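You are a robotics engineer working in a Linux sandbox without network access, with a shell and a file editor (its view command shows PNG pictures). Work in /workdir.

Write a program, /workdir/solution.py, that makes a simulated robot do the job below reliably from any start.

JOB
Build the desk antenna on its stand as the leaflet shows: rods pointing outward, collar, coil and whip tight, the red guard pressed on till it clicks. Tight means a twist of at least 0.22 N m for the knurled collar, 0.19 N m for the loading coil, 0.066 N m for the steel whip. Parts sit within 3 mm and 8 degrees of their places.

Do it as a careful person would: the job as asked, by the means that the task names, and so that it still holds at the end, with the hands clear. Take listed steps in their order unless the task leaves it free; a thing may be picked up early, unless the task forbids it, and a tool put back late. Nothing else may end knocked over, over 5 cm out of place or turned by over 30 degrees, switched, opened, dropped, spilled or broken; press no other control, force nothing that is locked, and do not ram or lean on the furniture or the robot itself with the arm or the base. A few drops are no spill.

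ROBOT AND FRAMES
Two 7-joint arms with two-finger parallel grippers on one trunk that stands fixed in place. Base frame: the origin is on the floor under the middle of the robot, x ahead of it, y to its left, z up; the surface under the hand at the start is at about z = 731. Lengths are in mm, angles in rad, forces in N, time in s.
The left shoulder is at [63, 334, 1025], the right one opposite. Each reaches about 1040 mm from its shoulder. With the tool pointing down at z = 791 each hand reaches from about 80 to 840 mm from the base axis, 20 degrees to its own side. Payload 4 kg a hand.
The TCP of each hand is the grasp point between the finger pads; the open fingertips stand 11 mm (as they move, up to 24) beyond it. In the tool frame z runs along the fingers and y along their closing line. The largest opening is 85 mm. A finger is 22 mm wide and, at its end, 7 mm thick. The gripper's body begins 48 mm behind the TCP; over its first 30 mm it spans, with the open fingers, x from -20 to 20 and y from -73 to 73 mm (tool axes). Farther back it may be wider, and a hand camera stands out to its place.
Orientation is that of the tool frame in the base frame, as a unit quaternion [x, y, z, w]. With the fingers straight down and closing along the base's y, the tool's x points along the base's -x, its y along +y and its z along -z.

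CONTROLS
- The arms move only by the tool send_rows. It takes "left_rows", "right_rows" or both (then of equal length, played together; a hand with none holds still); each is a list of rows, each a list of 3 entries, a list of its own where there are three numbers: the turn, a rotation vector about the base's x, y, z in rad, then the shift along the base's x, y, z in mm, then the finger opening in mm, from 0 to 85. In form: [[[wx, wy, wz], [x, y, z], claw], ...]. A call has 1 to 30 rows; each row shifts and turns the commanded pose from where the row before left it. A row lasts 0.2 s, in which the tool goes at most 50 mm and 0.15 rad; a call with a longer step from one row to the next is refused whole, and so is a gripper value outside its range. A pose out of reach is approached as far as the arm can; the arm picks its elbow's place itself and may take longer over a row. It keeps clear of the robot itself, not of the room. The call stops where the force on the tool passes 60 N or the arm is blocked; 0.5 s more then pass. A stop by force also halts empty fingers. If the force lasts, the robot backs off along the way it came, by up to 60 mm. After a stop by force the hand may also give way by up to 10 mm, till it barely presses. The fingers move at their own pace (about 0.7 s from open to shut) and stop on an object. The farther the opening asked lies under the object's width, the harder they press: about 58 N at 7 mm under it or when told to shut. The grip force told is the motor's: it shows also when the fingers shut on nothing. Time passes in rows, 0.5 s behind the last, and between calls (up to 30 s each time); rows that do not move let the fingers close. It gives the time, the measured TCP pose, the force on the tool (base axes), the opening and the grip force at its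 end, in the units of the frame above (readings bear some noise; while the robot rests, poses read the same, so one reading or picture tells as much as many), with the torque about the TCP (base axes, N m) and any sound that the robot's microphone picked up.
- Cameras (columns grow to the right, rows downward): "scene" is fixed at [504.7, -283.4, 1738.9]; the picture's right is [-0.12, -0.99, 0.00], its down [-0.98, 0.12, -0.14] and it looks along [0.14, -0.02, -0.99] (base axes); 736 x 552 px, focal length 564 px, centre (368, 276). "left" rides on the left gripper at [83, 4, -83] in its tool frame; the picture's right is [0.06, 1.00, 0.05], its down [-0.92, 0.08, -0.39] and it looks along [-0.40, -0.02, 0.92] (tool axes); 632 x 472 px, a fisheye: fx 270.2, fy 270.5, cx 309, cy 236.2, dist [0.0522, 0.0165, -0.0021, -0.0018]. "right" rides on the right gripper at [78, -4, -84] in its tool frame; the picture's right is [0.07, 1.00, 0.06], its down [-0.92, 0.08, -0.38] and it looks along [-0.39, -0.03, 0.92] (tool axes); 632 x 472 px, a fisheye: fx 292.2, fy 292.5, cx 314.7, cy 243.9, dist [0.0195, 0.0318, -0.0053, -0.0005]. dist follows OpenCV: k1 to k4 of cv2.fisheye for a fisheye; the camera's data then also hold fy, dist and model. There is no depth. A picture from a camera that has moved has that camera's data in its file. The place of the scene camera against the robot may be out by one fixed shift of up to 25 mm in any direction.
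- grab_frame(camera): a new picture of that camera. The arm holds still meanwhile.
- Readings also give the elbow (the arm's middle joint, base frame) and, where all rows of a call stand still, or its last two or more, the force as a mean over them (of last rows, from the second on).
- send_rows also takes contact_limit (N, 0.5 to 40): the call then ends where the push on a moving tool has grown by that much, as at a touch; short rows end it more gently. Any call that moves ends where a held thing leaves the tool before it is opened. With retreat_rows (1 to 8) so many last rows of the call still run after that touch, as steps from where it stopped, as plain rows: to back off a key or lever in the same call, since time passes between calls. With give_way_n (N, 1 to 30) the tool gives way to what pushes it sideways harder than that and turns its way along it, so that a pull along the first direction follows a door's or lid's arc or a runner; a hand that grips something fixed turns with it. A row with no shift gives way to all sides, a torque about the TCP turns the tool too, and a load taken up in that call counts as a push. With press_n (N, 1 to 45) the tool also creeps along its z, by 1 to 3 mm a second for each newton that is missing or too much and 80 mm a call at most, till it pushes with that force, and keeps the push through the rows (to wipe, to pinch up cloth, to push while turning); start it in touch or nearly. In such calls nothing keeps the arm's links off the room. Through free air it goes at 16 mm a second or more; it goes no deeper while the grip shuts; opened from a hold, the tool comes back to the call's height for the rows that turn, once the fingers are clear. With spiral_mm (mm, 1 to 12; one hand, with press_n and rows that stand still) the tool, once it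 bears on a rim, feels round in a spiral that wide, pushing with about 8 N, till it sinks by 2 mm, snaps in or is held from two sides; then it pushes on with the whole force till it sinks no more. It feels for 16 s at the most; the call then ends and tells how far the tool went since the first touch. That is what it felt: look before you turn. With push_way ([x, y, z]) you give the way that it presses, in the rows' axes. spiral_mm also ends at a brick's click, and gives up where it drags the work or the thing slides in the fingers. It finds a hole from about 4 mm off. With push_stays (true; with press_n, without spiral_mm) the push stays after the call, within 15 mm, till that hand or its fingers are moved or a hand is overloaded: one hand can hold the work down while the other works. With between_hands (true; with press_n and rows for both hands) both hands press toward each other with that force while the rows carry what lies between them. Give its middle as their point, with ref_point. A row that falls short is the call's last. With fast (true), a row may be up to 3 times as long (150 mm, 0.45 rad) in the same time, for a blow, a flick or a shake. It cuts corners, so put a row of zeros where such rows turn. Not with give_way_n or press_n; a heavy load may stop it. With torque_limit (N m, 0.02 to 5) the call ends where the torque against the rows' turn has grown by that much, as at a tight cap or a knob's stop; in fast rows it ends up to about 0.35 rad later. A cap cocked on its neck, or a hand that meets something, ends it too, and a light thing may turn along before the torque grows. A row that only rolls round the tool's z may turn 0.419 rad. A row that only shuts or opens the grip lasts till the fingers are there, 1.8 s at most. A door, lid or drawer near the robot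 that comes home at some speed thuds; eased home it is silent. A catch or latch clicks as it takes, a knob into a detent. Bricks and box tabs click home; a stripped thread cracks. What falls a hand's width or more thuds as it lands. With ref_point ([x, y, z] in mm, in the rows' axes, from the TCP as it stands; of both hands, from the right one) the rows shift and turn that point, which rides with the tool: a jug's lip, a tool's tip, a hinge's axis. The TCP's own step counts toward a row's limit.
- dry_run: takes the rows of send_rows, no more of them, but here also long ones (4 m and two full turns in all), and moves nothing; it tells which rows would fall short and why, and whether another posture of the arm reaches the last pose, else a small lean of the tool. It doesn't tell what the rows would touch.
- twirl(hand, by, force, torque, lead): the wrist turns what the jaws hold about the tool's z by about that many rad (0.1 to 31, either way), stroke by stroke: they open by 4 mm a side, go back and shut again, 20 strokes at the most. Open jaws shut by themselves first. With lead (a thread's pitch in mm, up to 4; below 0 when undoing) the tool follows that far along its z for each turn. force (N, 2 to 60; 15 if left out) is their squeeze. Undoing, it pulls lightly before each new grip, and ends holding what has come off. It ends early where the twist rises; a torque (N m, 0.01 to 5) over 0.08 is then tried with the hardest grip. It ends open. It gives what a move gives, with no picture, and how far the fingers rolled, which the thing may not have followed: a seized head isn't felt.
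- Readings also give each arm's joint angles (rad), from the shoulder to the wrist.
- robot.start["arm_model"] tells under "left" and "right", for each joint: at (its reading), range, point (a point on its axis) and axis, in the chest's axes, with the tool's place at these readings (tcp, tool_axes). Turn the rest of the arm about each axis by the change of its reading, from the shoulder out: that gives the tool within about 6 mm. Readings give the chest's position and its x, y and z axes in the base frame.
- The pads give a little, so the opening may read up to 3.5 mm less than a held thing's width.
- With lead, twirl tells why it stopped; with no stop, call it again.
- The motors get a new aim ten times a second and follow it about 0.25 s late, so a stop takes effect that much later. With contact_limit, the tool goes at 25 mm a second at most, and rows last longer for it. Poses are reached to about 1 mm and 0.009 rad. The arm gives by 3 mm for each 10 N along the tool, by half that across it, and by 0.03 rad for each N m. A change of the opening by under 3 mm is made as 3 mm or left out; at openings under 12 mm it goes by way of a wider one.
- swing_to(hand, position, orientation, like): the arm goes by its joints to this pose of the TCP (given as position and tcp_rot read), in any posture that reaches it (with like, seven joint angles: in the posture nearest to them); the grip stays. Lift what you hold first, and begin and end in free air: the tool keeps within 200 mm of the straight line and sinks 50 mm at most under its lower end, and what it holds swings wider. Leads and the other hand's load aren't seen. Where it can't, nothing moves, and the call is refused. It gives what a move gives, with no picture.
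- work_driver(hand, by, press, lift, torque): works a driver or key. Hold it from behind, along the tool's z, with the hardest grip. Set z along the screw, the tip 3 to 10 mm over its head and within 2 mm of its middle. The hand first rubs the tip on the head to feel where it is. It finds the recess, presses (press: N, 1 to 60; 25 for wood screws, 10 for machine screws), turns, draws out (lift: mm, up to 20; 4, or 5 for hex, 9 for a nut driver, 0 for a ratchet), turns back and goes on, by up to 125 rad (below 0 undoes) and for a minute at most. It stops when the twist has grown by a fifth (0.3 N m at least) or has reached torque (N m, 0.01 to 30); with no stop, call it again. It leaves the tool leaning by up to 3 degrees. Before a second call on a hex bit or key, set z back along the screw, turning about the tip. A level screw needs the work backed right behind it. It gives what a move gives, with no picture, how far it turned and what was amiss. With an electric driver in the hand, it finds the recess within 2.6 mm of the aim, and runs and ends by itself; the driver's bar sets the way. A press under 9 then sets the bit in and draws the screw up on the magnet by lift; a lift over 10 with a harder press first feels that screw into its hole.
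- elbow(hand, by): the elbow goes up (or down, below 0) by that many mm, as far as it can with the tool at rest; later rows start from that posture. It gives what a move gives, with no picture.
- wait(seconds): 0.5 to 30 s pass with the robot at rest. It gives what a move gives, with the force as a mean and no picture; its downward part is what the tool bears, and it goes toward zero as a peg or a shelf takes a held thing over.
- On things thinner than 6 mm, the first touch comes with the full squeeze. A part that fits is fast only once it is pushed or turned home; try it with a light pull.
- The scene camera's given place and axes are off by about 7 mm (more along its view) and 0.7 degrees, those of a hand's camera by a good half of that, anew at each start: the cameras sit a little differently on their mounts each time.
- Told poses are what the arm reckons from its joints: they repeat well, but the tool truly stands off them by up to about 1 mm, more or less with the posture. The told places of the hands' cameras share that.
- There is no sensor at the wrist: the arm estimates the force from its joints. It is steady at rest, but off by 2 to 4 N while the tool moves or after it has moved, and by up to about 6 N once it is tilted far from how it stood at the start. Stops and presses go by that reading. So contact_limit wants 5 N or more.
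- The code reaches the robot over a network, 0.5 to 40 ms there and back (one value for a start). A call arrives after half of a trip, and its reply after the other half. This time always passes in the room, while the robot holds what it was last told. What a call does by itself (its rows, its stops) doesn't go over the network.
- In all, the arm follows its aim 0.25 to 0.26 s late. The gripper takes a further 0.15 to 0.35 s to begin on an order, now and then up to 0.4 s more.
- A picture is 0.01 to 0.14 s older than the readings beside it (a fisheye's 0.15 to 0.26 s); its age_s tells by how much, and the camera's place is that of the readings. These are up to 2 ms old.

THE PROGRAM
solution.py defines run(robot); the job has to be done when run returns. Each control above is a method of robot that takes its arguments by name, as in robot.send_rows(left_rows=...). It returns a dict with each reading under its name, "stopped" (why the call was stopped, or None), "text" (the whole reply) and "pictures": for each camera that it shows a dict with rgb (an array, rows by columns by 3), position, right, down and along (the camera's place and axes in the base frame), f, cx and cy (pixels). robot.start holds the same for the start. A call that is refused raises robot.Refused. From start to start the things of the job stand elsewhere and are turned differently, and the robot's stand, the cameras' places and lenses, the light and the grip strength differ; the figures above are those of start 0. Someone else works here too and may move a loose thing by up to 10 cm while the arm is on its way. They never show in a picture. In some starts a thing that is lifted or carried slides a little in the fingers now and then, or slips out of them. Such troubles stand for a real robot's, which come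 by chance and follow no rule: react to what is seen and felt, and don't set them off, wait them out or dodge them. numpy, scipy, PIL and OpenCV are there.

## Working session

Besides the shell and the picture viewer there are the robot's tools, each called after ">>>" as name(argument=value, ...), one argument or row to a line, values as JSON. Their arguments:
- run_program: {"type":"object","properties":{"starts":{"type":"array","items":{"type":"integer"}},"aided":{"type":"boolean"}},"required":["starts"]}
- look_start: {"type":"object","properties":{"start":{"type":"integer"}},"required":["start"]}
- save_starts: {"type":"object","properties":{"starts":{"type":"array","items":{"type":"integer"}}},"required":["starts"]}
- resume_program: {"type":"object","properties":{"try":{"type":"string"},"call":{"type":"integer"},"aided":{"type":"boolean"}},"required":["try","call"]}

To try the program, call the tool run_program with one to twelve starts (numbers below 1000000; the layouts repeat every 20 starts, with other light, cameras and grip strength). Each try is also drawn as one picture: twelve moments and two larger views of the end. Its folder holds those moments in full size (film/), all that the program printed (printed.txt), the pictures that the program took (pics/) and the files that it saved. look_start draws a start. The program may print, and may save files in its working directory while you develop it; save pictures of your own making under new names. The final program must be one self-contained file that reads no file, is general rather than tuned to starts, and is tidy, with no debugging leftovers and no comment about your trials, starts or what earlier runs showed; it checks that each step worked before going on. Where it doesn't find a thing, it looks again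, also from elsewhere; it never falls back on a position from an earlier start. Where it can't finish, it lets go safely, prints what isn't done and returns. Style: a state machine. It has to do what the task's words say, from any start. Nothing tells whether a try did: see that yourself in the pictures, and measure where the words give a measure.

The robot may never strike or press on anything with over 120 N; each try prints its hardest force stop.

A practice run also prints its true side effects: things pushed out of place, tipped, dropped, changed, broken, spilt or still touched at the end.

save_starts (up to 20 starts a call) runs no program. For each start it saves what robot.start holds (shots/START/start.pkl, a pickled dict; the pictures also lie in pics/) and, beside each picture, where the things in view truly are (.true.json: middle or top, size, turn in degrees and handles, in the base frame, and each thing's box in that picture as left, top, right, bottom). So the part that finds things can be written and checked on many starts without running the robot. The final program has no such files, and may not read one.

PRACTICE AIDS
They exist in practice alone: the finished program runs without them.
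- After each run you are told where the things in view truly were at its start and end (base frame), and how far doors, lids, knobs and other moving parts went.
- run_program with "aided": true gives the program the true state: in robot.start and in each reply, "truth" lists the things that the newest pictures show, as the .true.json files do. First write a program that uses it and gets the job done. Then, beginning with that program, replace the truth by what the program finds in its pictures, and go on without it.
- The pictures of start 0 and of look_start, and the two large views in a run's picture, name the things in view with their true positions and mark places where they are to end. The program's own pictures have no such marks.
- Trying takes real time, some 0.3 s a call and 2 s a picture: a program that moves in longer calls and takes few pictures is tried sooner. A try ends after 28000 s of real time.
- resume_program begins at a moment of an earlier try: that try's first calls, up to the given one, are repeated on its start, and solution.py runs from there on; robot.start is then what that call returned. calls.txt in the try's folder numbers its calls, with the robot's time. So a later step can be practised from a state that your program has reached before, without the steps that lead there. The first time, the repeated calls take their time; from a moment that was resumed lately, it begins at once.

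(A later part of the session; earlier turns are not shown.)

```bash
cd /workdir && cat src/i_job.py | sed -n 1,470p
```

```text
# ---------------------------------------------------------------- the job

@dataclass(frozen=True)
class Step:
    """A step of the leaflet. Heights are those of the part's foot over the table, at the nominal size."""
    kind: Kind
    ledges: tuple           # where it may catch on its way down; the first is the top of what takes it
    seat: float
    travel: float = 0.0     # how far above its seat it may stop before it is screwed or pressed
    pitch: float = 0.0
    turns: float = 0.0
    tight: float = 0.0      # the least twist in N m
    reserve: float = 0.0    # more twist for a part that may ease while the later ones are screwed on


STEPS = [
    Step(SLEEVE, (162, 92, 76), 22),
    Step(HUB, (162, 92), 76),
    *[Step(ROD, (94,), 80)] * 4,
    Step(DISC, (162, 132), 106),
    Step(COLLAR, (162, 132), 120, travel=10.5, pitch=1.5, turns=6.7, tight=0.22, reserve=0.13),
    Step(INSULATOR, (162,), 134),
    Step(COIL, (162,), 152, travel=7.5, pitch=1.0, turns=5.1, tight=0.19),
    Step(WHIP, (203,), 196, travel=5.0, pitch=0.8, turns=3.6, tight=0.066),
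    Step(GUARD, (288,), 278, travel=4.0),
]
SURVEY = [(430, -720, 0), (450, -400, 0), (450, -60, 0), (640, 0, 23), (640, -270, 23), (640, -530, 23), (620, -780, 23)]
SEEN = 0.22                 # the least match of a thing that is really there
SPARE_TURNS = 6             # how much longer than it should a part is screwed at the most
DRAGGED = 15 * DEG          # a turn of the held stand that only a tight part can bring about
TRIES = 10                  # how often one step may go wrong

State = Enum('State', 'SURVEY CALIBRATE FIND CHOOSE SHIFT_STAND PICK SET_DOWN CARRY INSERT STEADY SCREW TIGHTEN RELEASE '
                      'PRESS CHECK RECOVER SEARCH WITHDRAW DONE')


class Gauge:
    """Measures a twist. The torque reading has a new error after each move, so it takes many readings."""
    SCATTER = 0.11

    def __init__(self):
        self.idle, self.loaded = [], []

    def twist(self, count):
        """The mean twist in the last so many readings, and its standard error."""
        return np.mean(self.loaded[-count:]) - np.mean(self.idle), self.SCATTER * math.sqrt(1 / count + 1 / len(self.idle))

    def proves(self, least):
        return any(twist - 3.3 * error > least for twist, error in map(self.twist, range(1, len(self.loaded) + 1)))


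class Builder:
    """The state machine. Each state is the method of its name, which returns the next state."""

    def __init__(self, robot):
        self.bench = Bench()
        self.arm, self.room = Arm(robot, self.bench, 'right'), Room(self.bench)
        self.helper = Helper(Arm(robot, self.bench, 'left'), self.arm, self.room)
        self.views = []
        self.stand, self.loose, self.mounted = None, [], []
        self.slide = np.zeros(3)    # how the stand has yet to be slid
        self.at_first = []          # the parts as they lay at the beginning
        self.part = self.plan = None
        self.hold = None            # the tool in the frame of the part, while it is in the hand
        self.looks_held = None      # the part in the tool's frame as the camera has it
        self.mounting = False       # whether the part goes to the stand, or to a better place on the table
        self.target = None
        self.arc = (0.0, 0.0)       # the angles between which the hand swings while it screws
        self.above = 0.0            # how far the part still has to be screwed down
        self.turns, self.gauge = 0.0, Gauge()
        self.unsure = []            # lying parts whose ends have not been told apart yet
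        self.put_aside = []
        self.shunned = []           # holds that failed in this step
        self.troubles, self.failed = 0, None

    @property
    def step(self):
        return STEPS[min(len(self.mounted), len(STEPS) - 1)]

    @property
    def scale(self):
        return self.bench.scale

    def run(self, state=State.SURVEY, last=(State.DONE,)):
        while state not in last:
            try:
                state = getattr(self, state.name.lower())()
            except (Trouble, self.arm.robot.Refused) as trouble:
                self.troubles, self.failed = self.troubles + 1, state
                print(f'{self.step.kind.name}, {state.name.lower()}: {trouble}')
                if self.troubles > TRIES:
                    raise CannotFinish(str(trouble))
                if self.part and state is not State.WITHDRAW:
                    state = State.RECOVER

    def give_up(self):
        """Puts down what is in the hand and takes the hand away."""
        self.troubles = TRIES - 3
        with contextlib.suppress(CannotFinish):
            if self.part:
                self.run(State.RECOVER, (State.CHOOSE, State.SEARCH))
            if self.stand:
                self.run(State.WITHDRAW)

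    # ------------------------------------------------------------ moving and looking

    def obstacles(self, without):
        return self.room.obstacles(without).met_by(self.arm, arm_surface(self.helper.arm))

    def send_helper_aside(self):
        try:
            self.helper.leave()
        except NoWay:
            self.withdraw()
            self.helper.leave()

    def travel(self, goal, opening=SHUT):
        """Takes the hand, with what it holds, to a pose."""
        load = np.zeros((0, 4))
        if self.hold:
            points = thinned(self.hold.inverse()(self.part.kind.shape.hull * self.scale), 7)
            load = np.column_stack([points, np.ones(len(points))])
        move(self.arm, goal, opening, self.obstacles(self.hold and self.part), load)

    def look_at(self, point, distance, side=EZ):
        """A picture of a point from about that far off on one side of it."""
        camera, ray = np.array([80.0, 0, -84]), unit(np.array([-0.2, 0, 1]))
        leans = [np.zeros(3), *(angle * DEG * level(way * DEG) for angle in (12, 25, 40) for way in range(0, 360, 45))]
        axes = [hand(spin * DEG, lean) for spin in range(0, 360, 30) for lean in leans]
        tools = [Pose(point - R @ (camera + ray * distance * far), R) for far in (1, 1.3, 1.7, 2.4) for R in axes]
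        costs = strain(tools) + [25 * angle_between(-tool.R @ ray, side) ** 2 - 4 * -tool.R[2, 2]
                                 + 8 * length(tool(camera) - point) / distance
                                 + 0.5 * length(tool.R - self.arm.tool.R) for tool in tools]
        order = np.argsort(costs)[:400]
        gaps = self.room.obstacles().clearance([tools[i] for i in order], (25, OPEN), airborne=True)
        costs = costs[order] + excess(gaps, 29, 10)
        for i in np.argsort(costs)[:24:8]:
            if np.isfinite(costs[i]):
                with contextlib.suppress(NoWay):
                    self.travel(tools[order[i]], SHUT if self.hold else OPEN)
                    return self.arm.look()
        raise NoWay('no free place to look from')

    def look_round(self, point, distance, slant, ways):
        """Pictures of a point from some ways round it, in degrees from its far side."""
        for way in ways:
            with contextlib.suppress(NoWay):
                yield self.look_at(point, distance, unit(EZ + slant * level(bearing(point - SHOULDER) + way * DEG)))

    def nominal(self, height):
        return self.bench.table + height * self.scale

    # ------------------------------------------------------------ getting to know the bench

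    def survey(self):
        self.helper.leave()
        for back in (0, 60):
            for x, y, lean in SURVEY:
                self.travel(Pose(np.array([x - back, y + back, 1000.0]), hand(0, -lean * DEG * EY)), OPEN)
                self.views.append(self.arm.look())
            found = find_stand(self.views)
            if found:
                self.stand = found
                self.room.things = [found]
                return State.CALIBRATE
        raise CannotFinish('the stand was not found')

    def calibrate(self):
        """Looks at the stand with the hand spun and leant, which shows how the camera is mounted."""
        outward = bearing(self.stand.pose.p - SHOULDER)
        above = self.stand.pose.p + (162 * self.scale + 50) * EZ - 20 * level(outward)
        for spin, lean, way in ((-110, 0, 0), (-90, 27, 180), (-30, 0, 0), (0, 30, -90), (50, 0, 0), (90, 27, 0), (150, 0, 0)):
            axes = [hand(outward + spin * DEG, share * lean * DEG * level(outward + way * DEG)) for share in (1, 0.6, -1, 0)]
            tools = [within_reach(Pose(above - 120 * R[:, 2] * [1, 1, 0], R), 690) for R in axes]
            with contextlib.suppress(NoWay):
                self.travel(tools[np.isfinite(strain(tools)).argmax()])
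                self.views.append(self.arm.look())
        calibrate(self.bench, [self.stand], self.views, (12, 9, 6, 4, 3))
        square_up(self.stand, self.views)
        if match(self.stand, self.views) < SEEN:
            raise CannotFinish('the camera could not be calibrated on the stand')
        return State.FIND

    def vacant(self, points):
        """Which points lie on the bench and not on a known thing."""
        free = within_bench(points[:, 0], points[:, 1])
        for thing in self.room.things:
            free &= np.linalg.norm((points - middle_of(thing, self.bench))[:, :2], axis=1) > thing.kind.size + 3
        return free

    def find(self):
        wanted = [HUB, SLEEVE, COLLAR, ROD, ROD, ROD, ROD, COIL, GUARD, FULL_HOLDER, DISC, INSULATOR]
        views, self.room.things = self.views, [self.stand]
        for again in (False, True):
            if again and wanted:
                self.room.carve(self.views)
                views = list(self.sweep(np.array([550, -400, self.bench.table]), 650))
            for kind in dict.fromkeys(wanted):
                ups = rests(kind) if again else [EX] if kind in (COIL, GUARD) else [EZ]
                found = detect(kind, views, ups, self.vacant, 3 + wanted.count(kind))
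                kit = np.mean([thing.pose.p for thing in self.room.things], 0)
                found = [(score - length(thing.pose.p - kit) ** 2 / 1e6 * (kind is INSULATOR), thing)
                         for score, thing in found if score > SEEN + 0.08 * (kind.colour == 'pale')]
                for _, thing in sorted(found, key=lambda pair: -pair[0])[:wanted.count(kind)]:
                    wanted.remove(kind)
                    self.room.things.append(thing)
        self.unsure = [thing for thing in self.room.things if thing.kind in (COIL, GUARD)]
        calibrate(self.bench, [thing for thing in self.room.things if thing not in self.unsure], self.views, (4, 3, 2, 1.5))
        square_up(self.stand, self.views)
        for holder in [thing for thing in self.room.things if thing.kind is FULL_HOLDER]:
            holder.kind = HOLDER
            self.room.things.append(Thing(WHIP, holder.pose.shifted(WHIP_IN_HOLDER.p * self.scale)))
        self.loose = [thing for thing in self.room.things if thing.kind in GRIPS]
        self.at_first = [copy.copy(thing) for thing in self.loose]
        self.room.carve(self.views)
        if length((self.stand.pose.p - LEFT_SHOULDER)[:2]) > Helper.REACH:
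            self.slide = self.room.best_slide(self.stand, self.loose)
        return State.CHOOSE

    def sweep(self, around, radius):
        """Pictures of the bench within some distance of a point, the nearest first."""
        points = [np.array([x, y, self.bench.table]) for x in (380, 580, 780) for y in range(-900, 200, 200)]
        points = [point for point in points if length(point - around) < radius]
        while points:
            around = points.pop(int(np.argmin([length(point - around) for point in points])))
            with contextlib.suppress(NoWay):
                yield self.look_at(around, 260)

    def tell_ends(self, thing):
        """A close look shows which end of a lying part is its top."""
        self.part = thing
        view = self.look_at(middle_of(thing, self.bench), 135)
        views = [view.without(self.in_front(thing, view))]
        orient(thing, views, ON_TABLE)
        if match(thing, views) < SEEN:
            raise Trouble(f'the {thing.kind.name} is no longer where it was')
        self.unsure.remove(thing)

    # ------------------------------------------------------------ choosing the next move

    def sockets(self, hub):
        return [hub * Pose((socket + 4 * EZ) * self.scale, turn(bearing(socket) * EZ)) for socket in SOCKETS]

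    def seats(self, step):
        """The poses in which a part is in its place."""
        if step.kind is ROD:
            return [pose for pose in self.sockets(self.mounted[1].pose)
                    if all(length(pose.p - rod.pose.p) > 10 for rod in self.mounted[2:])]
        count = step.kind.folds or 24
        return [self.stand.pose * Pose(step.seat * self.scale * EZ, turn(2 * math.pi * i / count * EZ)) for i in range(count)]

    def seat_like(self, pose):
        return min(self.seats(self.step), key=lambda seat: length(seat.R - pose.R))

    def rise(self, step):
        """How far the hand goes straight up from a mounted part."""
        return self.scale * max(step.ledges[0] - step.seat, step.kind.shape.high[2] - max(GRIPS[step.kind][0].floor, 0)) + 12

    def plan_mounting(self, thing):
        return best_plan(thing, self.seats(self.step), self.rise(self.step), True, self.room.obstacles(thing),
                         self.scale, self.shunned)

    def places(self, thing, up, count=5):
        """Poses of a part in some roomy places, with its side 'up' on top."""
        poses = [resting(thing.kind, up, yaw * DEG, self.bench) for yaw in range(0, 360, 15)]
        return [pose.shifted(spot - pose.R @ thing.kind.shape.middle * [1, 1, 0])
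                for spot in self.room.free_spots(thing, self.stand.pose.p + self.slide, count) for pose in poses]

    def plan_putting(self, thing, targets, obstacles):
        """A plan to put a part down. A rod that is hard to reach may be taken with the hand leaning sideways."""
        for roll in (0, -20, 20)[:3 if thing.kind is ROD else 1] if targets else ():
            tipped = Pose(abs(roll) / 10 * thing.pose.R[2]).turned(turn(roll * DEG * EX), 15 * EZ)
            plan = best_plan(thing, targets, HOVER, False, obstacles, self.scale, self.shunned, tipped)
            if plan:
                return replace(plan, cost=plan.cost + 0.2 * abs(roll))
        return None

    def plan_moving(self, thing, also=()):
        """A plan to stand a part upright in a roomy place, or else to lay it there so that the next move gets it further."""
        obstacles, sides = self.room.obstacles(thing, also=also), [EZ, EX, max(rests(thing.kind), key=thing.pose.R[2].dot)]
        for moves, up in enumerate(sides):
            plan = self.plan_putting(thing, self.places(thing, up), obstacles)
            if plan and moves and thing.kind is self.step.kind:
                lying, further = self.places(thing, up, 2)[::2], self.places(thing, sides[moves - 1])
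                sequels = [self.plan_putting(Thing(thing.kind, pose), further, obstacles) for pose in lying]
                least = min([np.inf, *(sequel.cost for sequel in sequels if sequel)])
                handy = [pose for pose, sequel in zip(lying, sequels) if sequel and sequel.cost < least + 6]
                plan = self.plan_putting(thing, handy, obstacles) or plan
            if plan or up @ thing.pose.R[2] > 0.9:
                return plan and replace(plan, cost=plan.cost + 3 * moves)
        return None

    def in_the_way(self):
        """The loose parts that the stand would run into on its slide."""
        track = cKDTree((self.stand.pose.p + np.linspace(0.2 * self.slide, self.slide, 20))[:, :2])
        return [thing for thing in self.loose
                if self.slide.any() and track.query(self.room.surface(thing)[:, :2])[0].min() < 60 * self.scale + 4]

    def hemmed_in(self):
        """The loose parts that would be hard to get at once the hub and its rods are on."""
        hub = self.seats(STEPS[1])[0]
        antenna = [Thing(HUB, hub), *(Thing(ROD, pose) for pose in self.sockets(hub))]
        for thing in self.loose:
            near = length(middle_of(thing, self.bench) - self.stand.pose.p) < 230
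            if near and thing not in self.put_aside and thing.kind not in (SLEEVE, HUB):
                now, then = self.plan_moving(thing), self.plan_moving(thing, antenna)
                if now and (not then or then.cost > now.cost + 3):
                    yield thing

    def candidates(self, wanted):
        """Groups of parts of which one should be taken next, the most pressing first."""
        yield from ([thing] for thing in itertools.chain(self.in_the_way(), () if self.mounted else self.hemmed_in()))
        yield wanted
        for thing in sorted(self.loose, key=lambda thing: length(thing.pose.p - wanted[0].pose.p)):
            if thing not in wanted + self.put_aside and length(thing.pose.p - wanted[0].pose.p) < 150:
                yield [thing]

    def choose(self):
        self.send_helper_aside()
        if len(self.mounted) == len(STEPS):
            return State.WITHDRAW
        while self.unsure:
            self.tell_ends(self.unsure[0])
        if self.slide.any() and not self.in_the_way():
            return State.SHIFT_STAND
        kind = self.step.kind
        wanted = [thing for thing in self.loose if thing.kind is kind]
        if not wanted:
            self.part = Thing(kind, Pose(np.array([550, -400, self.bench.table])))
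            return State.SEARCH
        for group in self.candidates(wanted):
            options = []
            for thing in group:
                plan = self.plan_mounting(thing) if thing.kind is kind else None
                options += [(plan.cost, True, thing, plan)] if plan else []
            for thing in group if min([np.inf, *(option[0] for option in options)]) > 10 else ():
                plan = self.plan_moving(thing)
                options += [(plan.cost + 9 + 20 * self.put_aside.count(thing), False, thing, plan)] if plan else []
            if options:
                _, self.mounting, self.part, self.plan = min(options, key=lambda option: option[0])
                return State.PICK
        self.part = wanted[0]
        if length(self.part.pose.p - self.stand.pose.p) < 200:
            self.slide = self.room.best_slide(self.stand, [thing for thing in self.mounted + self.loose if thing is not self.part])
        raise Trouble(f'no way to take hold of the {kind.name}')

    # ------------------------------------------------------------ taking and putting

    def held_pose(self):
        return self.arm.tool * self.hold.inverse()

    def in_front(self, thing, view):
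        """The known things that are nearer to the camera than this one."""
        def distance(other):
            return length(middle_of(other, self.bench) - view.camera.p)
        return [other for other in self.room.things if other.kind not in (STAND, HOLDER) and distance(other) < distance(thing)]

    def shift_stand(self):
        """Slides the stand by its post, or by the collar once that is on. The pads push it, so that it does not tip."""
        arm, antenna, slide = self.arm, [self.stand, *self.mounted], self.slide
        self.part, self.slide = None, np.zeros(3)
        kinds, foot = [thing.kind for thing in antenna], self.stand.pose.p
        floor, width = self.nominal(122 if DISC in kinds else 108), (29.5 if COLLAR in kinds else 9.5) * self.scale
        rise = self.nominal(232 if WHIP in kinds else 203 if COIL in kinds else 162) - floor + 15
        options = np.array(list(itertools.product((-90, 90), (0, -20, 20), (0, -20, 20, -36, 36, -44, 44)))) * DEG
        axes = [hand(bearing(slide) + side + off, lean * level(bearing(slide) + off)) for side, off, lean in options]
        tools = [deepest_hold(np.array([*foot[:2], floor + 11]), width, R, [(EZ, floor)])[0] for R in axes]
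        costs = (column_costs(tools, rise, width + 20, self.room.obstacles()) + strain([tool.shifted(slide) for tool in tools])
                 + abs(options) @ [0, 15, 3])
        if length(slide) < 10 or not np.isfinite(costs.min()):
            return State.CHOOSE
        self.travel(tools[costs.argmin()].shifted(rise * EZ), width + 20)
        if self.locate_stand(arm.look()):
            try:
                arm.follow(straight(arm.tool, tools[costs.argmin()].shifted(self.stand.pose.p - foot), 5), contact_limit=8)
                arm.take(width)
                taken = arm.tool.p
                arm.shift(slide, 5, contact_limit=20)
                for thing in antenna:
                    thing.pose = thing.pose.shifted((arm.tool.p - taken) * [1, 1, 0])
            finally:
                arm.grip(width + 20)
                arm.rise(rise)
        if not self.locate_stand(arm.look()):
            self.seek_stand()
        return State.CHOOSE

    def pick(self):
        arm, part, plan = self.arm, self.part, self.plan
        self.shunned.append(plan.hold)
        self.travel((part.pose * plan.tipped * plan.hold).shifted(HOVER * EZ), plan.opening)
        view = arm.look()
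        view = view.without(self.in_front(part, view))
        if view.agreement(part, share=0.35) is not None:
            seen = fit(Thing(part.kind, part.pose), [view], ON_TABLE, (5, 3, 2, 1.5))
            if match(seen, [view], 0.2) < 0.7 * SEEN or length(seen.pose.p - part.pose.p) > 4:
                self.shunned.pop()
                raise Trouble(f'the {part.kind.name} is no longer where it was')
            part.pose = seen.pose
        grasp = part.pose * plan.tipped * plan.hold
        arm.settle(grasp.shifted(HOVER * EZ), 1.0)
        for _ in range(2):
            if not arm.follow(straight(arm.tool, grasp, 5), contact_limit=8):
                break
        if length(grasp.p - arm.tool.p) > 3:
            raise Trouble('the hand met something on its way down')
        arm.settle(grasp, 0.5)
        arm.take(plan.width)
        self.hold = centred((part.pose * plan.tipped).inverse() * arm.tool, plan.hold)
        self.note_hold(arm.look())
        self.shunned.pop()
        if self.mounting and self.over_seat():
            return State.INSERT
        self.lift()
        if part.kind is WHIP and self.holder_hangs():
            raise Trouble('the holder hangs on the whip')
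        return State.CARRY if self.mounting else State.SET_DOWN

    def holder_hangs(self):
        """Whether the whip has lifted its holder along."""
        view, whip = self.arm.look(), Thing(WHIP, self.held_pose())
        stays, *hangs = (match(Thing(HOLDER, pose * Pose(-WHIP_IN_HOLDER.p * self.scale)), [view.without([whip])], 0.1)
                         for pose in (self.part.pose, *(whip.pose.shifted(-sag * EZ) for sag in (0, 2, 4, 6))))
        return max(hangs) > max(stays, (0.6 + 0.2 * self.troubles) * SEEN)

    def over_seat(self):
        """Whether the part has come to lie right on its way into its place."""
        part = self.part.pose
        self.target = self.seat_like(part)
        return length((self.target.p - part.p)[:2]) < 3 and length(self.target.R - part.R) < 0.2

    def lift(self):
        """Lifts the part straight up; gently and clear of the post if it is on the stand."""
        part = self.held_pose()
        if length((part.p - self.stand.pose.p)[:2]) > 35:
            self.arm.shift(HOVER * EZ, 12)
            return
        goal = self.arm.tool.shifted(max(self.nominal(self.step.ledges[0]) + 12 - part.p[2], 5) * EZ)
        if all(self.arm.follow(straight(self.arm.tool, goal, 5), contact_limit=9) for _ in range(2)):
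            raise Trouble('the part does not come off the stand')

    def note_hold(self, view):
        """Notes how the part looks in the hand right after it was taken."""
        across = unit(np.cross(view.tool.R[:, 1], view.tool(20 * EZ) - view.camera.p))
        seen = fit(Thing(self.part.kind, self.held_pose()), [view], np.array([[*across, 0, 0, 0]]), FINE)
        self.looks_held = view.tool.inverse() * seen.pose

    def update_hold(self, view):
        """Follows a part that has plainly slid down or tilted between the pads."""
        tool, kind = view.tool, self.part.kind
        if kind in (ROD, WHIP):         # these show too few edges
            return
        closing, pads, was = tool.R[:, 1], tool((fingertip(view.opening) - 8) * EZ), tool * self.looks_held
        down = unit(np.cross(closing, np.cross(closing, EZ)))
        freedoms = np.array([[*down, 0, 0, 0], [0, 0, 0, *closing]])

        def merit(thing):
            return match(thing, [view], 0.1)

        options = [Thing(kind, was.shifted(slide * down).turned(turn(tilt * DEG * closing), pads))
                   for slide in range(0, 13, 2) for tilt in range(-8, 9, 4)]
        best = max((fit(one, [view], freedoms, FINE, pads) for one in sorted(options, key=merit)[-4:]), key=merit)
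        change = best.pose * was.inverse()
        if (change(pads) - pads) @ down > 2.2 and merit(best) > 1.25 * merit(Thing(kind, was)) + 0.05:
            self.hold = (change * self.held_pose()).inverse() * tool
            self.looks_held = tool.inverse() * best.pose

    def lower(self, goal, ledges):
        """Goes straight down till the part touches something, slowly where a touch is to be expected."""
```

```bash
cd /workdir && cat src/i_job.py | sed -n 470,880p
```

```text
        """Goes straight down till the part touches something, slowly where a touch is to be expected."""
        path, drop = [self.arm.tool], self.arm.tool.p[2] - self.held_pose().p[2]
        while path[-1].p[2] - drop > goal - 2.5:
            foot = path[-1].p[2] - drop
            path.append(path[-1].shifted(-EZ * (1.2 if any(-6 < foot - z < 7 for z in (*ledges, goal)) else 5)))
        if len(path) > 1:
            self.arm.follow(path[1:], contact_limit=7)
        return self.held_pose().p[2] - goal

    def let_go(self, spare, rise):
        self.part.pose, self.hold = self.held_pose(), None
        self.arm.grip(self.plan.width + spare)
        self.arm.rise(rise)

    def best_place(self, targets, rise):
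        options = placings(self.hold, targets, rise, self.plan.width + 8, self.room.obstacles(self.part))
        options = options or placings(self.plan.hold, targets, rise, self.plan.width + 8, self.room.obstacles(self.part))
        if not options:
            raise Trouble('no room to put the part')
        return options[0][1]

    def set_down(self):
        target = self.best_place(self.plan.targets, HOVER)
        self.travel((target * self.hold).shifted(30 * EZ))
        self.update_hold(self.arm.look())
        self.arm.settle((target * self.hold).shifted(22 * EZ), 0.6)
        if self.lower(target.p[2], [target.p[2] + 5]) > 2:
            self.lower(target.p[2], ())
        self.let_go(16, HOVER)
        self.part.pose = target.shifted((self.part.pose.p - target.p) * [1, 1, 0])
        self.put_aside.append(self.part)
        if self.put_aside.count(self.part) > TRIES:
            raise CannotFinish(f'no good hold on the {self.part.kind.name}')
        return State.CHOOSE

    # ------------------------------------------------------------ mounting

    def locate_stand(self, view):
        """Brings the stand and what is on it to where a picture shows them. Tells whether it does."""
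        things = [self.stand, *self.mounted]
        held = [Thing(self.part.kind, self.held_pose() if self.hold else self.part.pose)] if self.part else []
        sights = [[view.without(things[i + 1:] + held)] for i in range(len(things))]
        before = [thing.pose for thing in things]
        rods = [(thing, views) for thing, views in zip(things, sights) if thing.kind is ROD]
        if self.helper.way_back:
            spin = max((turn(yaw * DEG * EZ) for yaw in np.arange(-42, 7, 1.5)), key=lambda spin: 0.5 * np.trace(spin) + sum(
                match(Thing(ROD, rod.pose.turned(spin, before[0].p)), views, 0.2) for rod, views in rods))
            for thing in things:
                thing.pose = thing.pose.turned(spin, before[0].p)
        fit_together(things, sights, ON_TABLE[:2 + (len(things) > 2)], (5, 3, 2, 1.5), self.stand.pose.p)
        seen = max(match(thing, views, 0.05) for thing, views in zip(things, sights))
        if seen < 0.6 * SEEN or length(self.stand.pose.p - before[0].p) > 8:
            for thing, pose in zip(things, before):
                thing.pose = pose
            return False
        return True

    def seek_stand(self):
        """Looks for the stand from farther off, when it is not where it was."""
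        things, was = [self.stand, *self.mounted], self.stand.pose.p
        self.arm.rise(60)
        held = [Thing(self.part.kind, self.hold.inverse())] if self.hold else []
        views = [view.without([Thing(thing.kind, view.tool * thing.pose) for thing in held])
                 for view in self.look_round(was, 430, 0.3, (110, -110))] or [self.arm.look()]
        for score, found in detect(STAND, views, [EZ], lambda points: np.linalg.norm(points - was, axis=1) < 160)[:1]:
            if score > 0.7 * SEEN:
                options = [[Thing(thing.kind, thing.pose.turned(turn(yaw * DEG * EZ), was).shifted(found.pose.p - was))
                            for thing in things] for yaw in range(0, 360, 3)]
                best = max(options, key=lambda option: sum(match(thing, views) for thing in option[2:7] or option[:1]))
                for thing, seen in zip(things, best):
                    thing.pose = seen.pose
                return
        raise Trouble('the stand is no longer where it was')

    def stroke(self, tool, axis, rise):
        """From which angle to which the hand can swing easily about the post."""
        angles = np.arange(-18, 19) * 10 * DEG
        tools = [tool.turned(turn(angle * EZ), axis) for angle in angles]
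        costs = column_costs(tools, rise, self.plan.width + 10, self.obstacles(self.part))
        costs += [100 * (abs(spin_of(other) - spin_of(tool) - angle) > 1) for other, angle in zip(tools, angles)]
        first = last = 18
        while last - first < 23:
            below, above = (costs[i] if 0 <= i < len(costs) else np.inf for i in (first - 1, last + 1))
            if min(below, above) > min(costs[18], 5) + 3 and last - first >= 4:
                break
            first, last = (first - 1, last) if below < above else (first, last + 1)
        return angles[last], angles[first]

    def carry(self):
        arm, step = self.arm, self.step
        target = self.best_place(self.seats(step), self.rise(step))
        back = self.stroke(target * self.hold, target.p, self.rise(step))[0] if step.pitch else 0.0

        def hover():
            return (target.turned(turn(back * EZ), target.p) * self.hold).shifted(((step.ledges[0] - step.seat) * self.scale + 10) * EZ)

        for again in (False, True):
            self.travel(hover())
            view = arm.look()
            self.update_hold(view)
            if self.locate_stand(view) or again:
                break
            self.seek_stand()
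            target = self.best_place(self.seats(step), self.rise(step))
        self.target = target = self.seat_like(target)
        arm.settle(hover())
        return State.INSERT

    def insert(self):
        """Lowers the part, and feels for the way where it catches. It may have slid some way down in the fingers."""
        arm, step = self.arm, self.step
        ledges = [self.nominal(height) for height in (*step.ledges, step.seat + 4)]
        last, stuck = np.inf, 0
        while stuck < 4:
            above = self.lower(self.target.p[2], ledges)
            caught = above > last - 1.5
            if caught:
                self.update_hold(arm.look())
                above = self.held_pose().p[2] - self.target.p[2]
            if above < max(step.travel * self.scale + 0.8, 2.0) + 7.0 * (caught and (stuck or not step.travel) > 0):
                self.above = np.clip(above, 0, step.turns * step.pitch + 1)
                return State.STEADY if step.pitch else State.RELEASE
            if caught:
                stuck += 1
                if step.kind is HUB and stuck % 2:
                    self.wiggle(4 * stuck * DEG)
                else:
                    arm.stay(3, press_n=9, spiral_mm=2 + stuck, push_way=[0, 0, -1])
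            last = above
        raise Trouble('the part does not go down into its place')

    def wiggle(self, angle):
        """Turns the part to and fro under a light push till it sinks."""
        height = self.held_pose().p[2]
        for by in (angle, -angle, -angle, angle):
            tool, part = self.arm.tool, self.held_pose()
            self.arm.follow([tool.turned(turn(by * i / 6 * EZ), part.p) for i in range(1, 7)], press_n=6, push_way=[0, 0, -1])
            if self.held_pose().p[2] < height - 2:
                return

    def swing(self, angle, drop=0.0, **options):
        """Turns the hand about the post, and reads the torque."""
        arm, count = self.arm, math.ceil(abs(angle) / 0.14 + 1e-6)
        arm.follow([arm.tool.turned(turn(angle * t * EZ), self.target.p).shifted(-drop * t * EZ)
                    for t in np.arange(1, count + 1) / count], **options)
        return arm.moment(self.target.p)

    def loosen_grip(self):
        self.arm.grip(self.plan.width + 8)
        self.gauge.idle.append(self.arm.moment(self.target.p))

    def stroke_angle(self):
        middle = sum(self.arc) / 2
        return middle + wrap(bearing((self.held_pose().R @ self.target.R.T)[:, 0]) - middle)

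    def follow_stand(self):
        """Looks where the stand is now. Tells by how much it was turned along with the part."""
        before = self.stand.pose.R
        self.locate_stand(self.arm.look())
        self.target = Pose(self.seat_like(self.target).p, self.target.R)
        return turn_vector(before @ self.stand.pose.R.T)[2]

    def centre_hand(self):
        tool = (self.target * self.hold).turned(turn(self.stroke_angle() * EZ), self.target.p)
        self.arm.settle(tool.shifted(self.above * EZ), 0.6)

    def steady(self):
        """The left hand holds the stand down."""
        self.helper.hold(self.stand)
        self.follow_stand()
        self.arc = self.stroke(self.target * self.hold, self.target.p, 0)
        self.turns, self.gauge = 0.0, Gauge()
        return State.SCREW

    def screw(self):
        """One stroke with a light grip. A thick part, on which the pads do not slip easily, ends its thread in short steps."""
        arm, step, gauge = self.arm, self.step, self.gauge
        begin, end = self.arc
        if self.turns > step.turns + SPARE_TURNS:
            raise Trouble('the part does not get tight')
        if self.turns:
            self.helper.press()
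            gauge.idle.append(self.swing(begin - self.stroke_angle(), rest=2))
            if self.follow_stand() > DRAGGED:
                return State.TIGHTEN
            self.centre_hand()
        arm.squeeze(self.plan.width, 30)
        gauge.loaded, left, resists = [], self.stroke_angle() - end, False
        while left > 0.03 and not resists:
            free = left if step.kind is WHIP else 2 * math.pi * (step.turns - 1.3 - self.turns)
            first, angle = self.stroke_angle(), min(max(free, 0.14), left)
            drop = min(self.above, step.pitch * angle / (2 * math.pi))
            gauge.loaded.append(self.swing(-angle, drop, torque_limit=0.65))
            turned = first - self.stroke_angle()
            resists = turned < angle - 0.15 or len(gauge.idle) > 3 and gauge.proves(0)
            left, self.above = left - angle, self.above - drop * turned / angle
            self.turns += max(turned, 0.1) / (2 * math.pi)
        self.loosen_grip()
        return State.TIGHTEN if resists or self.turns > step.turns else State.SCREW

    def tighten(self):
        """Short strokes with the hardest grip, till the twist is surely enough.

        That is so where the readings prove it, where it drags the stand from under the left hand,
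        or where the pads have slipped for long at a high enough mean reading.
        """
        tight, gauge, angle = self.step.tight, self.gauge, 0.1 if self.helper.holding else 0.03
        gauge.loaded, dragged, done = [], 0.0, False
        self.swing(np.clip(self.stroke_angle(), self.arc[1], max(self.arc[1], self.arc[0] - 7 * angle)) - self.stroke_angle())
        while self.turns < self.step.turns + SPARE_TURNS:
            gauge.idle += [self.swing(angle) for _ in range(7)]
            self.follow_stand()
            self.centre_hand()
            self.arm.grip(SHUT)
            for _ in range(7):
                if not done:
                    gauge.loaded.append(self.swing(-angle))
                    self.turns += angle / (2 * math.pi)
                    dragged += self.follow_stand() if gauge.twist(1)[0] > 0.2 else 0.0
                    done = gauge.proves(tight + self.step.reserve) or self.helper.holding and dragged > DRAGGED
            self.loosen_grip()
            twist, error = gauge.twist(len(gauge.loaded))
            if done or len(gauge.loaded) > 20 and error < 0.3 * tight < twist - 0.5 * tight:
                self.swing(-self.stroke_angle())
                self.centre_hand()
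                return State.RELEASE
            if twist < 0.5 * tight:
                break
        return State.SCREW

    def release(self):
        if self.hold:
            self.let_go(8 if self.step.kind is ROD else 14, self.rise(self.step))
        self.part.pose = self.target
        self.send_helper_aside()
        return State.CHECK

    @property
    def unclicked(self):
        return self.step.kind is GUARD and not any(sound in self.arm.heard for sound in ('click', 'snap'))

    def press(self):
        """Pushes on the guard with the shut fingertips, harder and harder, till it clicks.

        They bear flat on it, or with their low edge on its middle where the hand has to lean.
        The guard jams if it tilts, so they are kept from drifting aside.
        """
        arm, top = self.arm, self.part.pose(GUARD.shape.high[2] * self.scale * EZ)
        outward = bearing(top - SHOULDER)
        aim = top + 8 * EZ + min(self.troubles, 1.2) * level(outward + 2.4 * self.troubles)
        leans = np.array([0, 2, *range(5, 27, 3)]) * DEG
        axes = [hand(outward, lean * level(outward - 90 * DEG)) for lean in leans]
        tools = [Pose(aim - R @ [-10.5 * (lean > 3 * DEG), 0, fingertip(SHUT)], R) for R, lean in zip(axes, leans)]
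        over = tools[np.argmin(strain(tools) + 100 * leans ** 2 + 5 * (leans > 3 * DEG))]
        self.travel(over.shifted(8 * EZ))
        arm.settle(over, 0.5)
        way, touch = -5 * EZ, over.p

        def aside():
            drift = (arm.tool.p - touch) * [1, 1, 0]
            return arm.give() - unit(drift) * min(2.5 * length(drift), 3)

        try:
            arm.shift(way, 2)
            while self.unclicked and arm.force[2] < 22 and arm.tool.p[2] > over.p[2] - 16:
                touch = arm.tool.p if arm.force[2] < 7 else touch
                way = way + aside() - 2.5 * EZ
                arm.follow([arm.tool.shifted(aside() - 2.5 * EZ)], rest=2)
            for push in (26, 30, 34, 38, 42, *[45] * 6):
                if self.unclicked and arm.force[2] > 15:
                    arm.follow([arm.tool.shifted(aside())], rest=5, press_n=push, push_way=unit(way).tolist())
        finally:
            arm.lift_off()
            arm.rise(25)
            arm.grip(OPEN)
        if self.unclicked:
            raise Trouble('the guard does not click')
        return State.CHECK

    def in_place(self, view):
        """Whether a picture shows the part on its seat, rather than over it or not at all."""
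        part = self.part
        self.locate_stand(view)
        seat = self.seat_like(part.pose)
        yaws, droops = (np.arange(-5, 6), (0, 2, 4)) if part.kind is ROD else (np.arange(-4, 5, 2) * (part.kind is HUB), (0,))

        def best(heights):
            options = [Thing(part.kind, seat * Pose(height * EZ, turn(DEG * np.array([0, droop, yaw]))))
                       for height, droop, yaw in itertools.product(heights, droops, set(yaws))]
            return max(((match(thing, [view], 0.3), thing) for thing in options), key=lambda pair: pair[0])

        score, seen = best(range(-1, 3 + 3 * self.unclicked))
        if score < max(0.6 * SEEN, 0.7 * best(range(4, 16, 2))[0]):
            return False
        part.pose = Pose(seat.p, turn(bearing(fit(seen, [view], SPINNING, FINE, seat.p).pose.R[:, 0]) * EZ))
        return True

    def check(self):
        part = self.part
        views = itertools.chain([self.arm.look()], self.look_round(middle_of(part, self.bench), 220, 0.6, (110, -110, 180)))
        if not any(map(self.in_place, views)):
            raise Trouble('the part does not show in its place')
        if self.unclicked:
            return State.PRESS
        print(f'{part.kind.name}: in place')
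        self.loose.remove(part)
        self.mounted.append(part)
        self.part, self.shunned, self.troubles, self.arm.heard = None, [], 0, ''
        return State.CHOOSE

    # ------------------------------------------------------------ when something went wrong

    def recover(self):
        """Tries again with the part if it is still in the hand, or else frees the hand to look for it."""
        arm, part = self.arm, self.part
        with contextlib.suppress(NoWay):
            self.helper.leave()
        if self.failed is State.PRESS:
            return State.CHECK
        if self.failed is State.RELEASE:
            return State.RELEASE
        if self.hold and arm.width > 2:
            if self.failed is State.CARRY and self.troubles % 2:
                return State.CARRY
            if self.failed in (State.CARRY, State.INSERT, State.SET_DOWN) and self.plan.targets != [part.pose]:
                self.plan = replace(self.plan, targets=[part.pose])
                self.shunned.append(self.plan.hold)
                if self.failed is State.INSERT:
                    self.lift()
                return State.SET_DOWN
            if arm.asked == SHUT:
                self.lower(part.pose.p[2], ())
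        if self.hold:
            part.pose, self.hold = self.held_pose(), None
        if self.failed not in (State.CHOOSE, State.SEARCH):
            arm.grip(max(arm.asked, self.plan.opening))
            arm.rise(self.rise(self.step) if part.pose.p[2] > self.nominal(60) else HOVER)
        return State.SEARCH

    def search(self):
        """Looks for the part in hand: round where it was last, then farther and farther off."""
        part, kind = self.part, self.part.kind
        self.send_helper_aside()
        for group in (self.loose, self.unsure, self.room.things):
            if part in group:
                group.remove(part)
        place = np.array([*middle_of(part, self.bench)[:2], self.bench.table])
        near = self.look_round(place, 270 + 150 * (length(place - self.stand.pose.p) < 100), 0.45, (90, 180, -90))
        views, tried = [], []
        for view in itertools.chain(near, self.sweep(place, 1200)):
            views = [view, *views[:3]]
            found = [(score - 0.1, thing) for score, thing in [(match(part, views), copy.copy(part)), *self.on_post(kind, views)]]
            for score, thing in found + detect_anywhere(kind, views, self.room.things)[:4] if views[1:] else ():
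                middle = middle_of(thing, self.bench)
                if score > 0.8 * SEEN and all(length(middle - other) > 15 for other in tried) and not self.look_alike(thing):
                    tried.append(middle)
                    if self.examine(thing):
                        part.pose = thing.pose
                        self.loose.append(part)
                        self.room.things.append(part)
                        return State.CHOOSE
        raise CannotFinish(f'the {kind.name} was not found')

    def on_post(self, kind, views):
        """The best match of the part on its way into its place, where it may have fallen or caught."""
        step = self.step
        options = [Thing(kind, seat.shifted(height * EZ)) for seat in self.seats(step)[:4 if kind.folds else 1]
                   for height in np.arange(0, (step.ledges[0] - step.seat) * self.scale + 1, 1.5) if kind is step.kind]
        return sorted(((match(thing, views), thing) for thing in options), key=lambda pair: -pair[0])[:1]

    def look_alike(self, thing):
        """Whether the first pictures show the same there, while the real part lay elsewhere."""
        middle = middle_of(thing, self.bench)
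        return (any(part.kind is thing.kind for part in self.at_first)
                and all(length(middle - middle_of(part, self.bench)) > 35 for part in self.at_first)
                and length((middle - self.stand.pose.p)[:2]) > 85
                and match(thing, nearest_views(self.views, middle, 3)) > 0.6 * SEEN)

    def examine(self, thing):
        """Close pictures from three sides show how a part lies. Tells whether it is really there."""
        middle = middle_of(thing, self.bench)
        others = list(self.room.things)
        self.room.things.append(thing)
        try:
            views = [*self.look_round(middle, 160, 0.6, (110, -110)), *self.look_round(middle, 160, 0, (0,))]
            views = [view.without(self.in_front(thing, view)) for view in views]
        finally:
            self.room.things = others
        if len(views) < 2:
            return False
        score = settle_pose(thing, views)
        for other_score, other in self.on_post(thing.kind, views):
            if length((other.pose.p - thing.pose.p)[:2]) < 8 and other_score > 0.75 * score:
                thing.pose = other.pose
        return score > SEEN * (1.75 if thing.kind.colour == 'pale' else 1.2) and not self.look_alike(thing)

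    def withdraw(self):
        away = self.stand.pose.p + 300 * level(bearing(SHOULDER - self.stand.pose.p) + 60 * DEG)
        self.travel(within_reach(Pose(np.array([max(away[0], 380), away[1], self.bench.table + 330]),
                                      hand(bearing(away - SHOULDER)))), OPEN)
        return State.DONE


def run(robot):
    builder = Builder(robot)
    try:
        builder.run()
        print('The antenna is built.')
    except CannotFinish as reason:
        builder.give_up()
        print(f'Stopped: {reason}. Not done:', ', '.join(step.kind.name for step in STEPS[len(builder.mounted):]))
```

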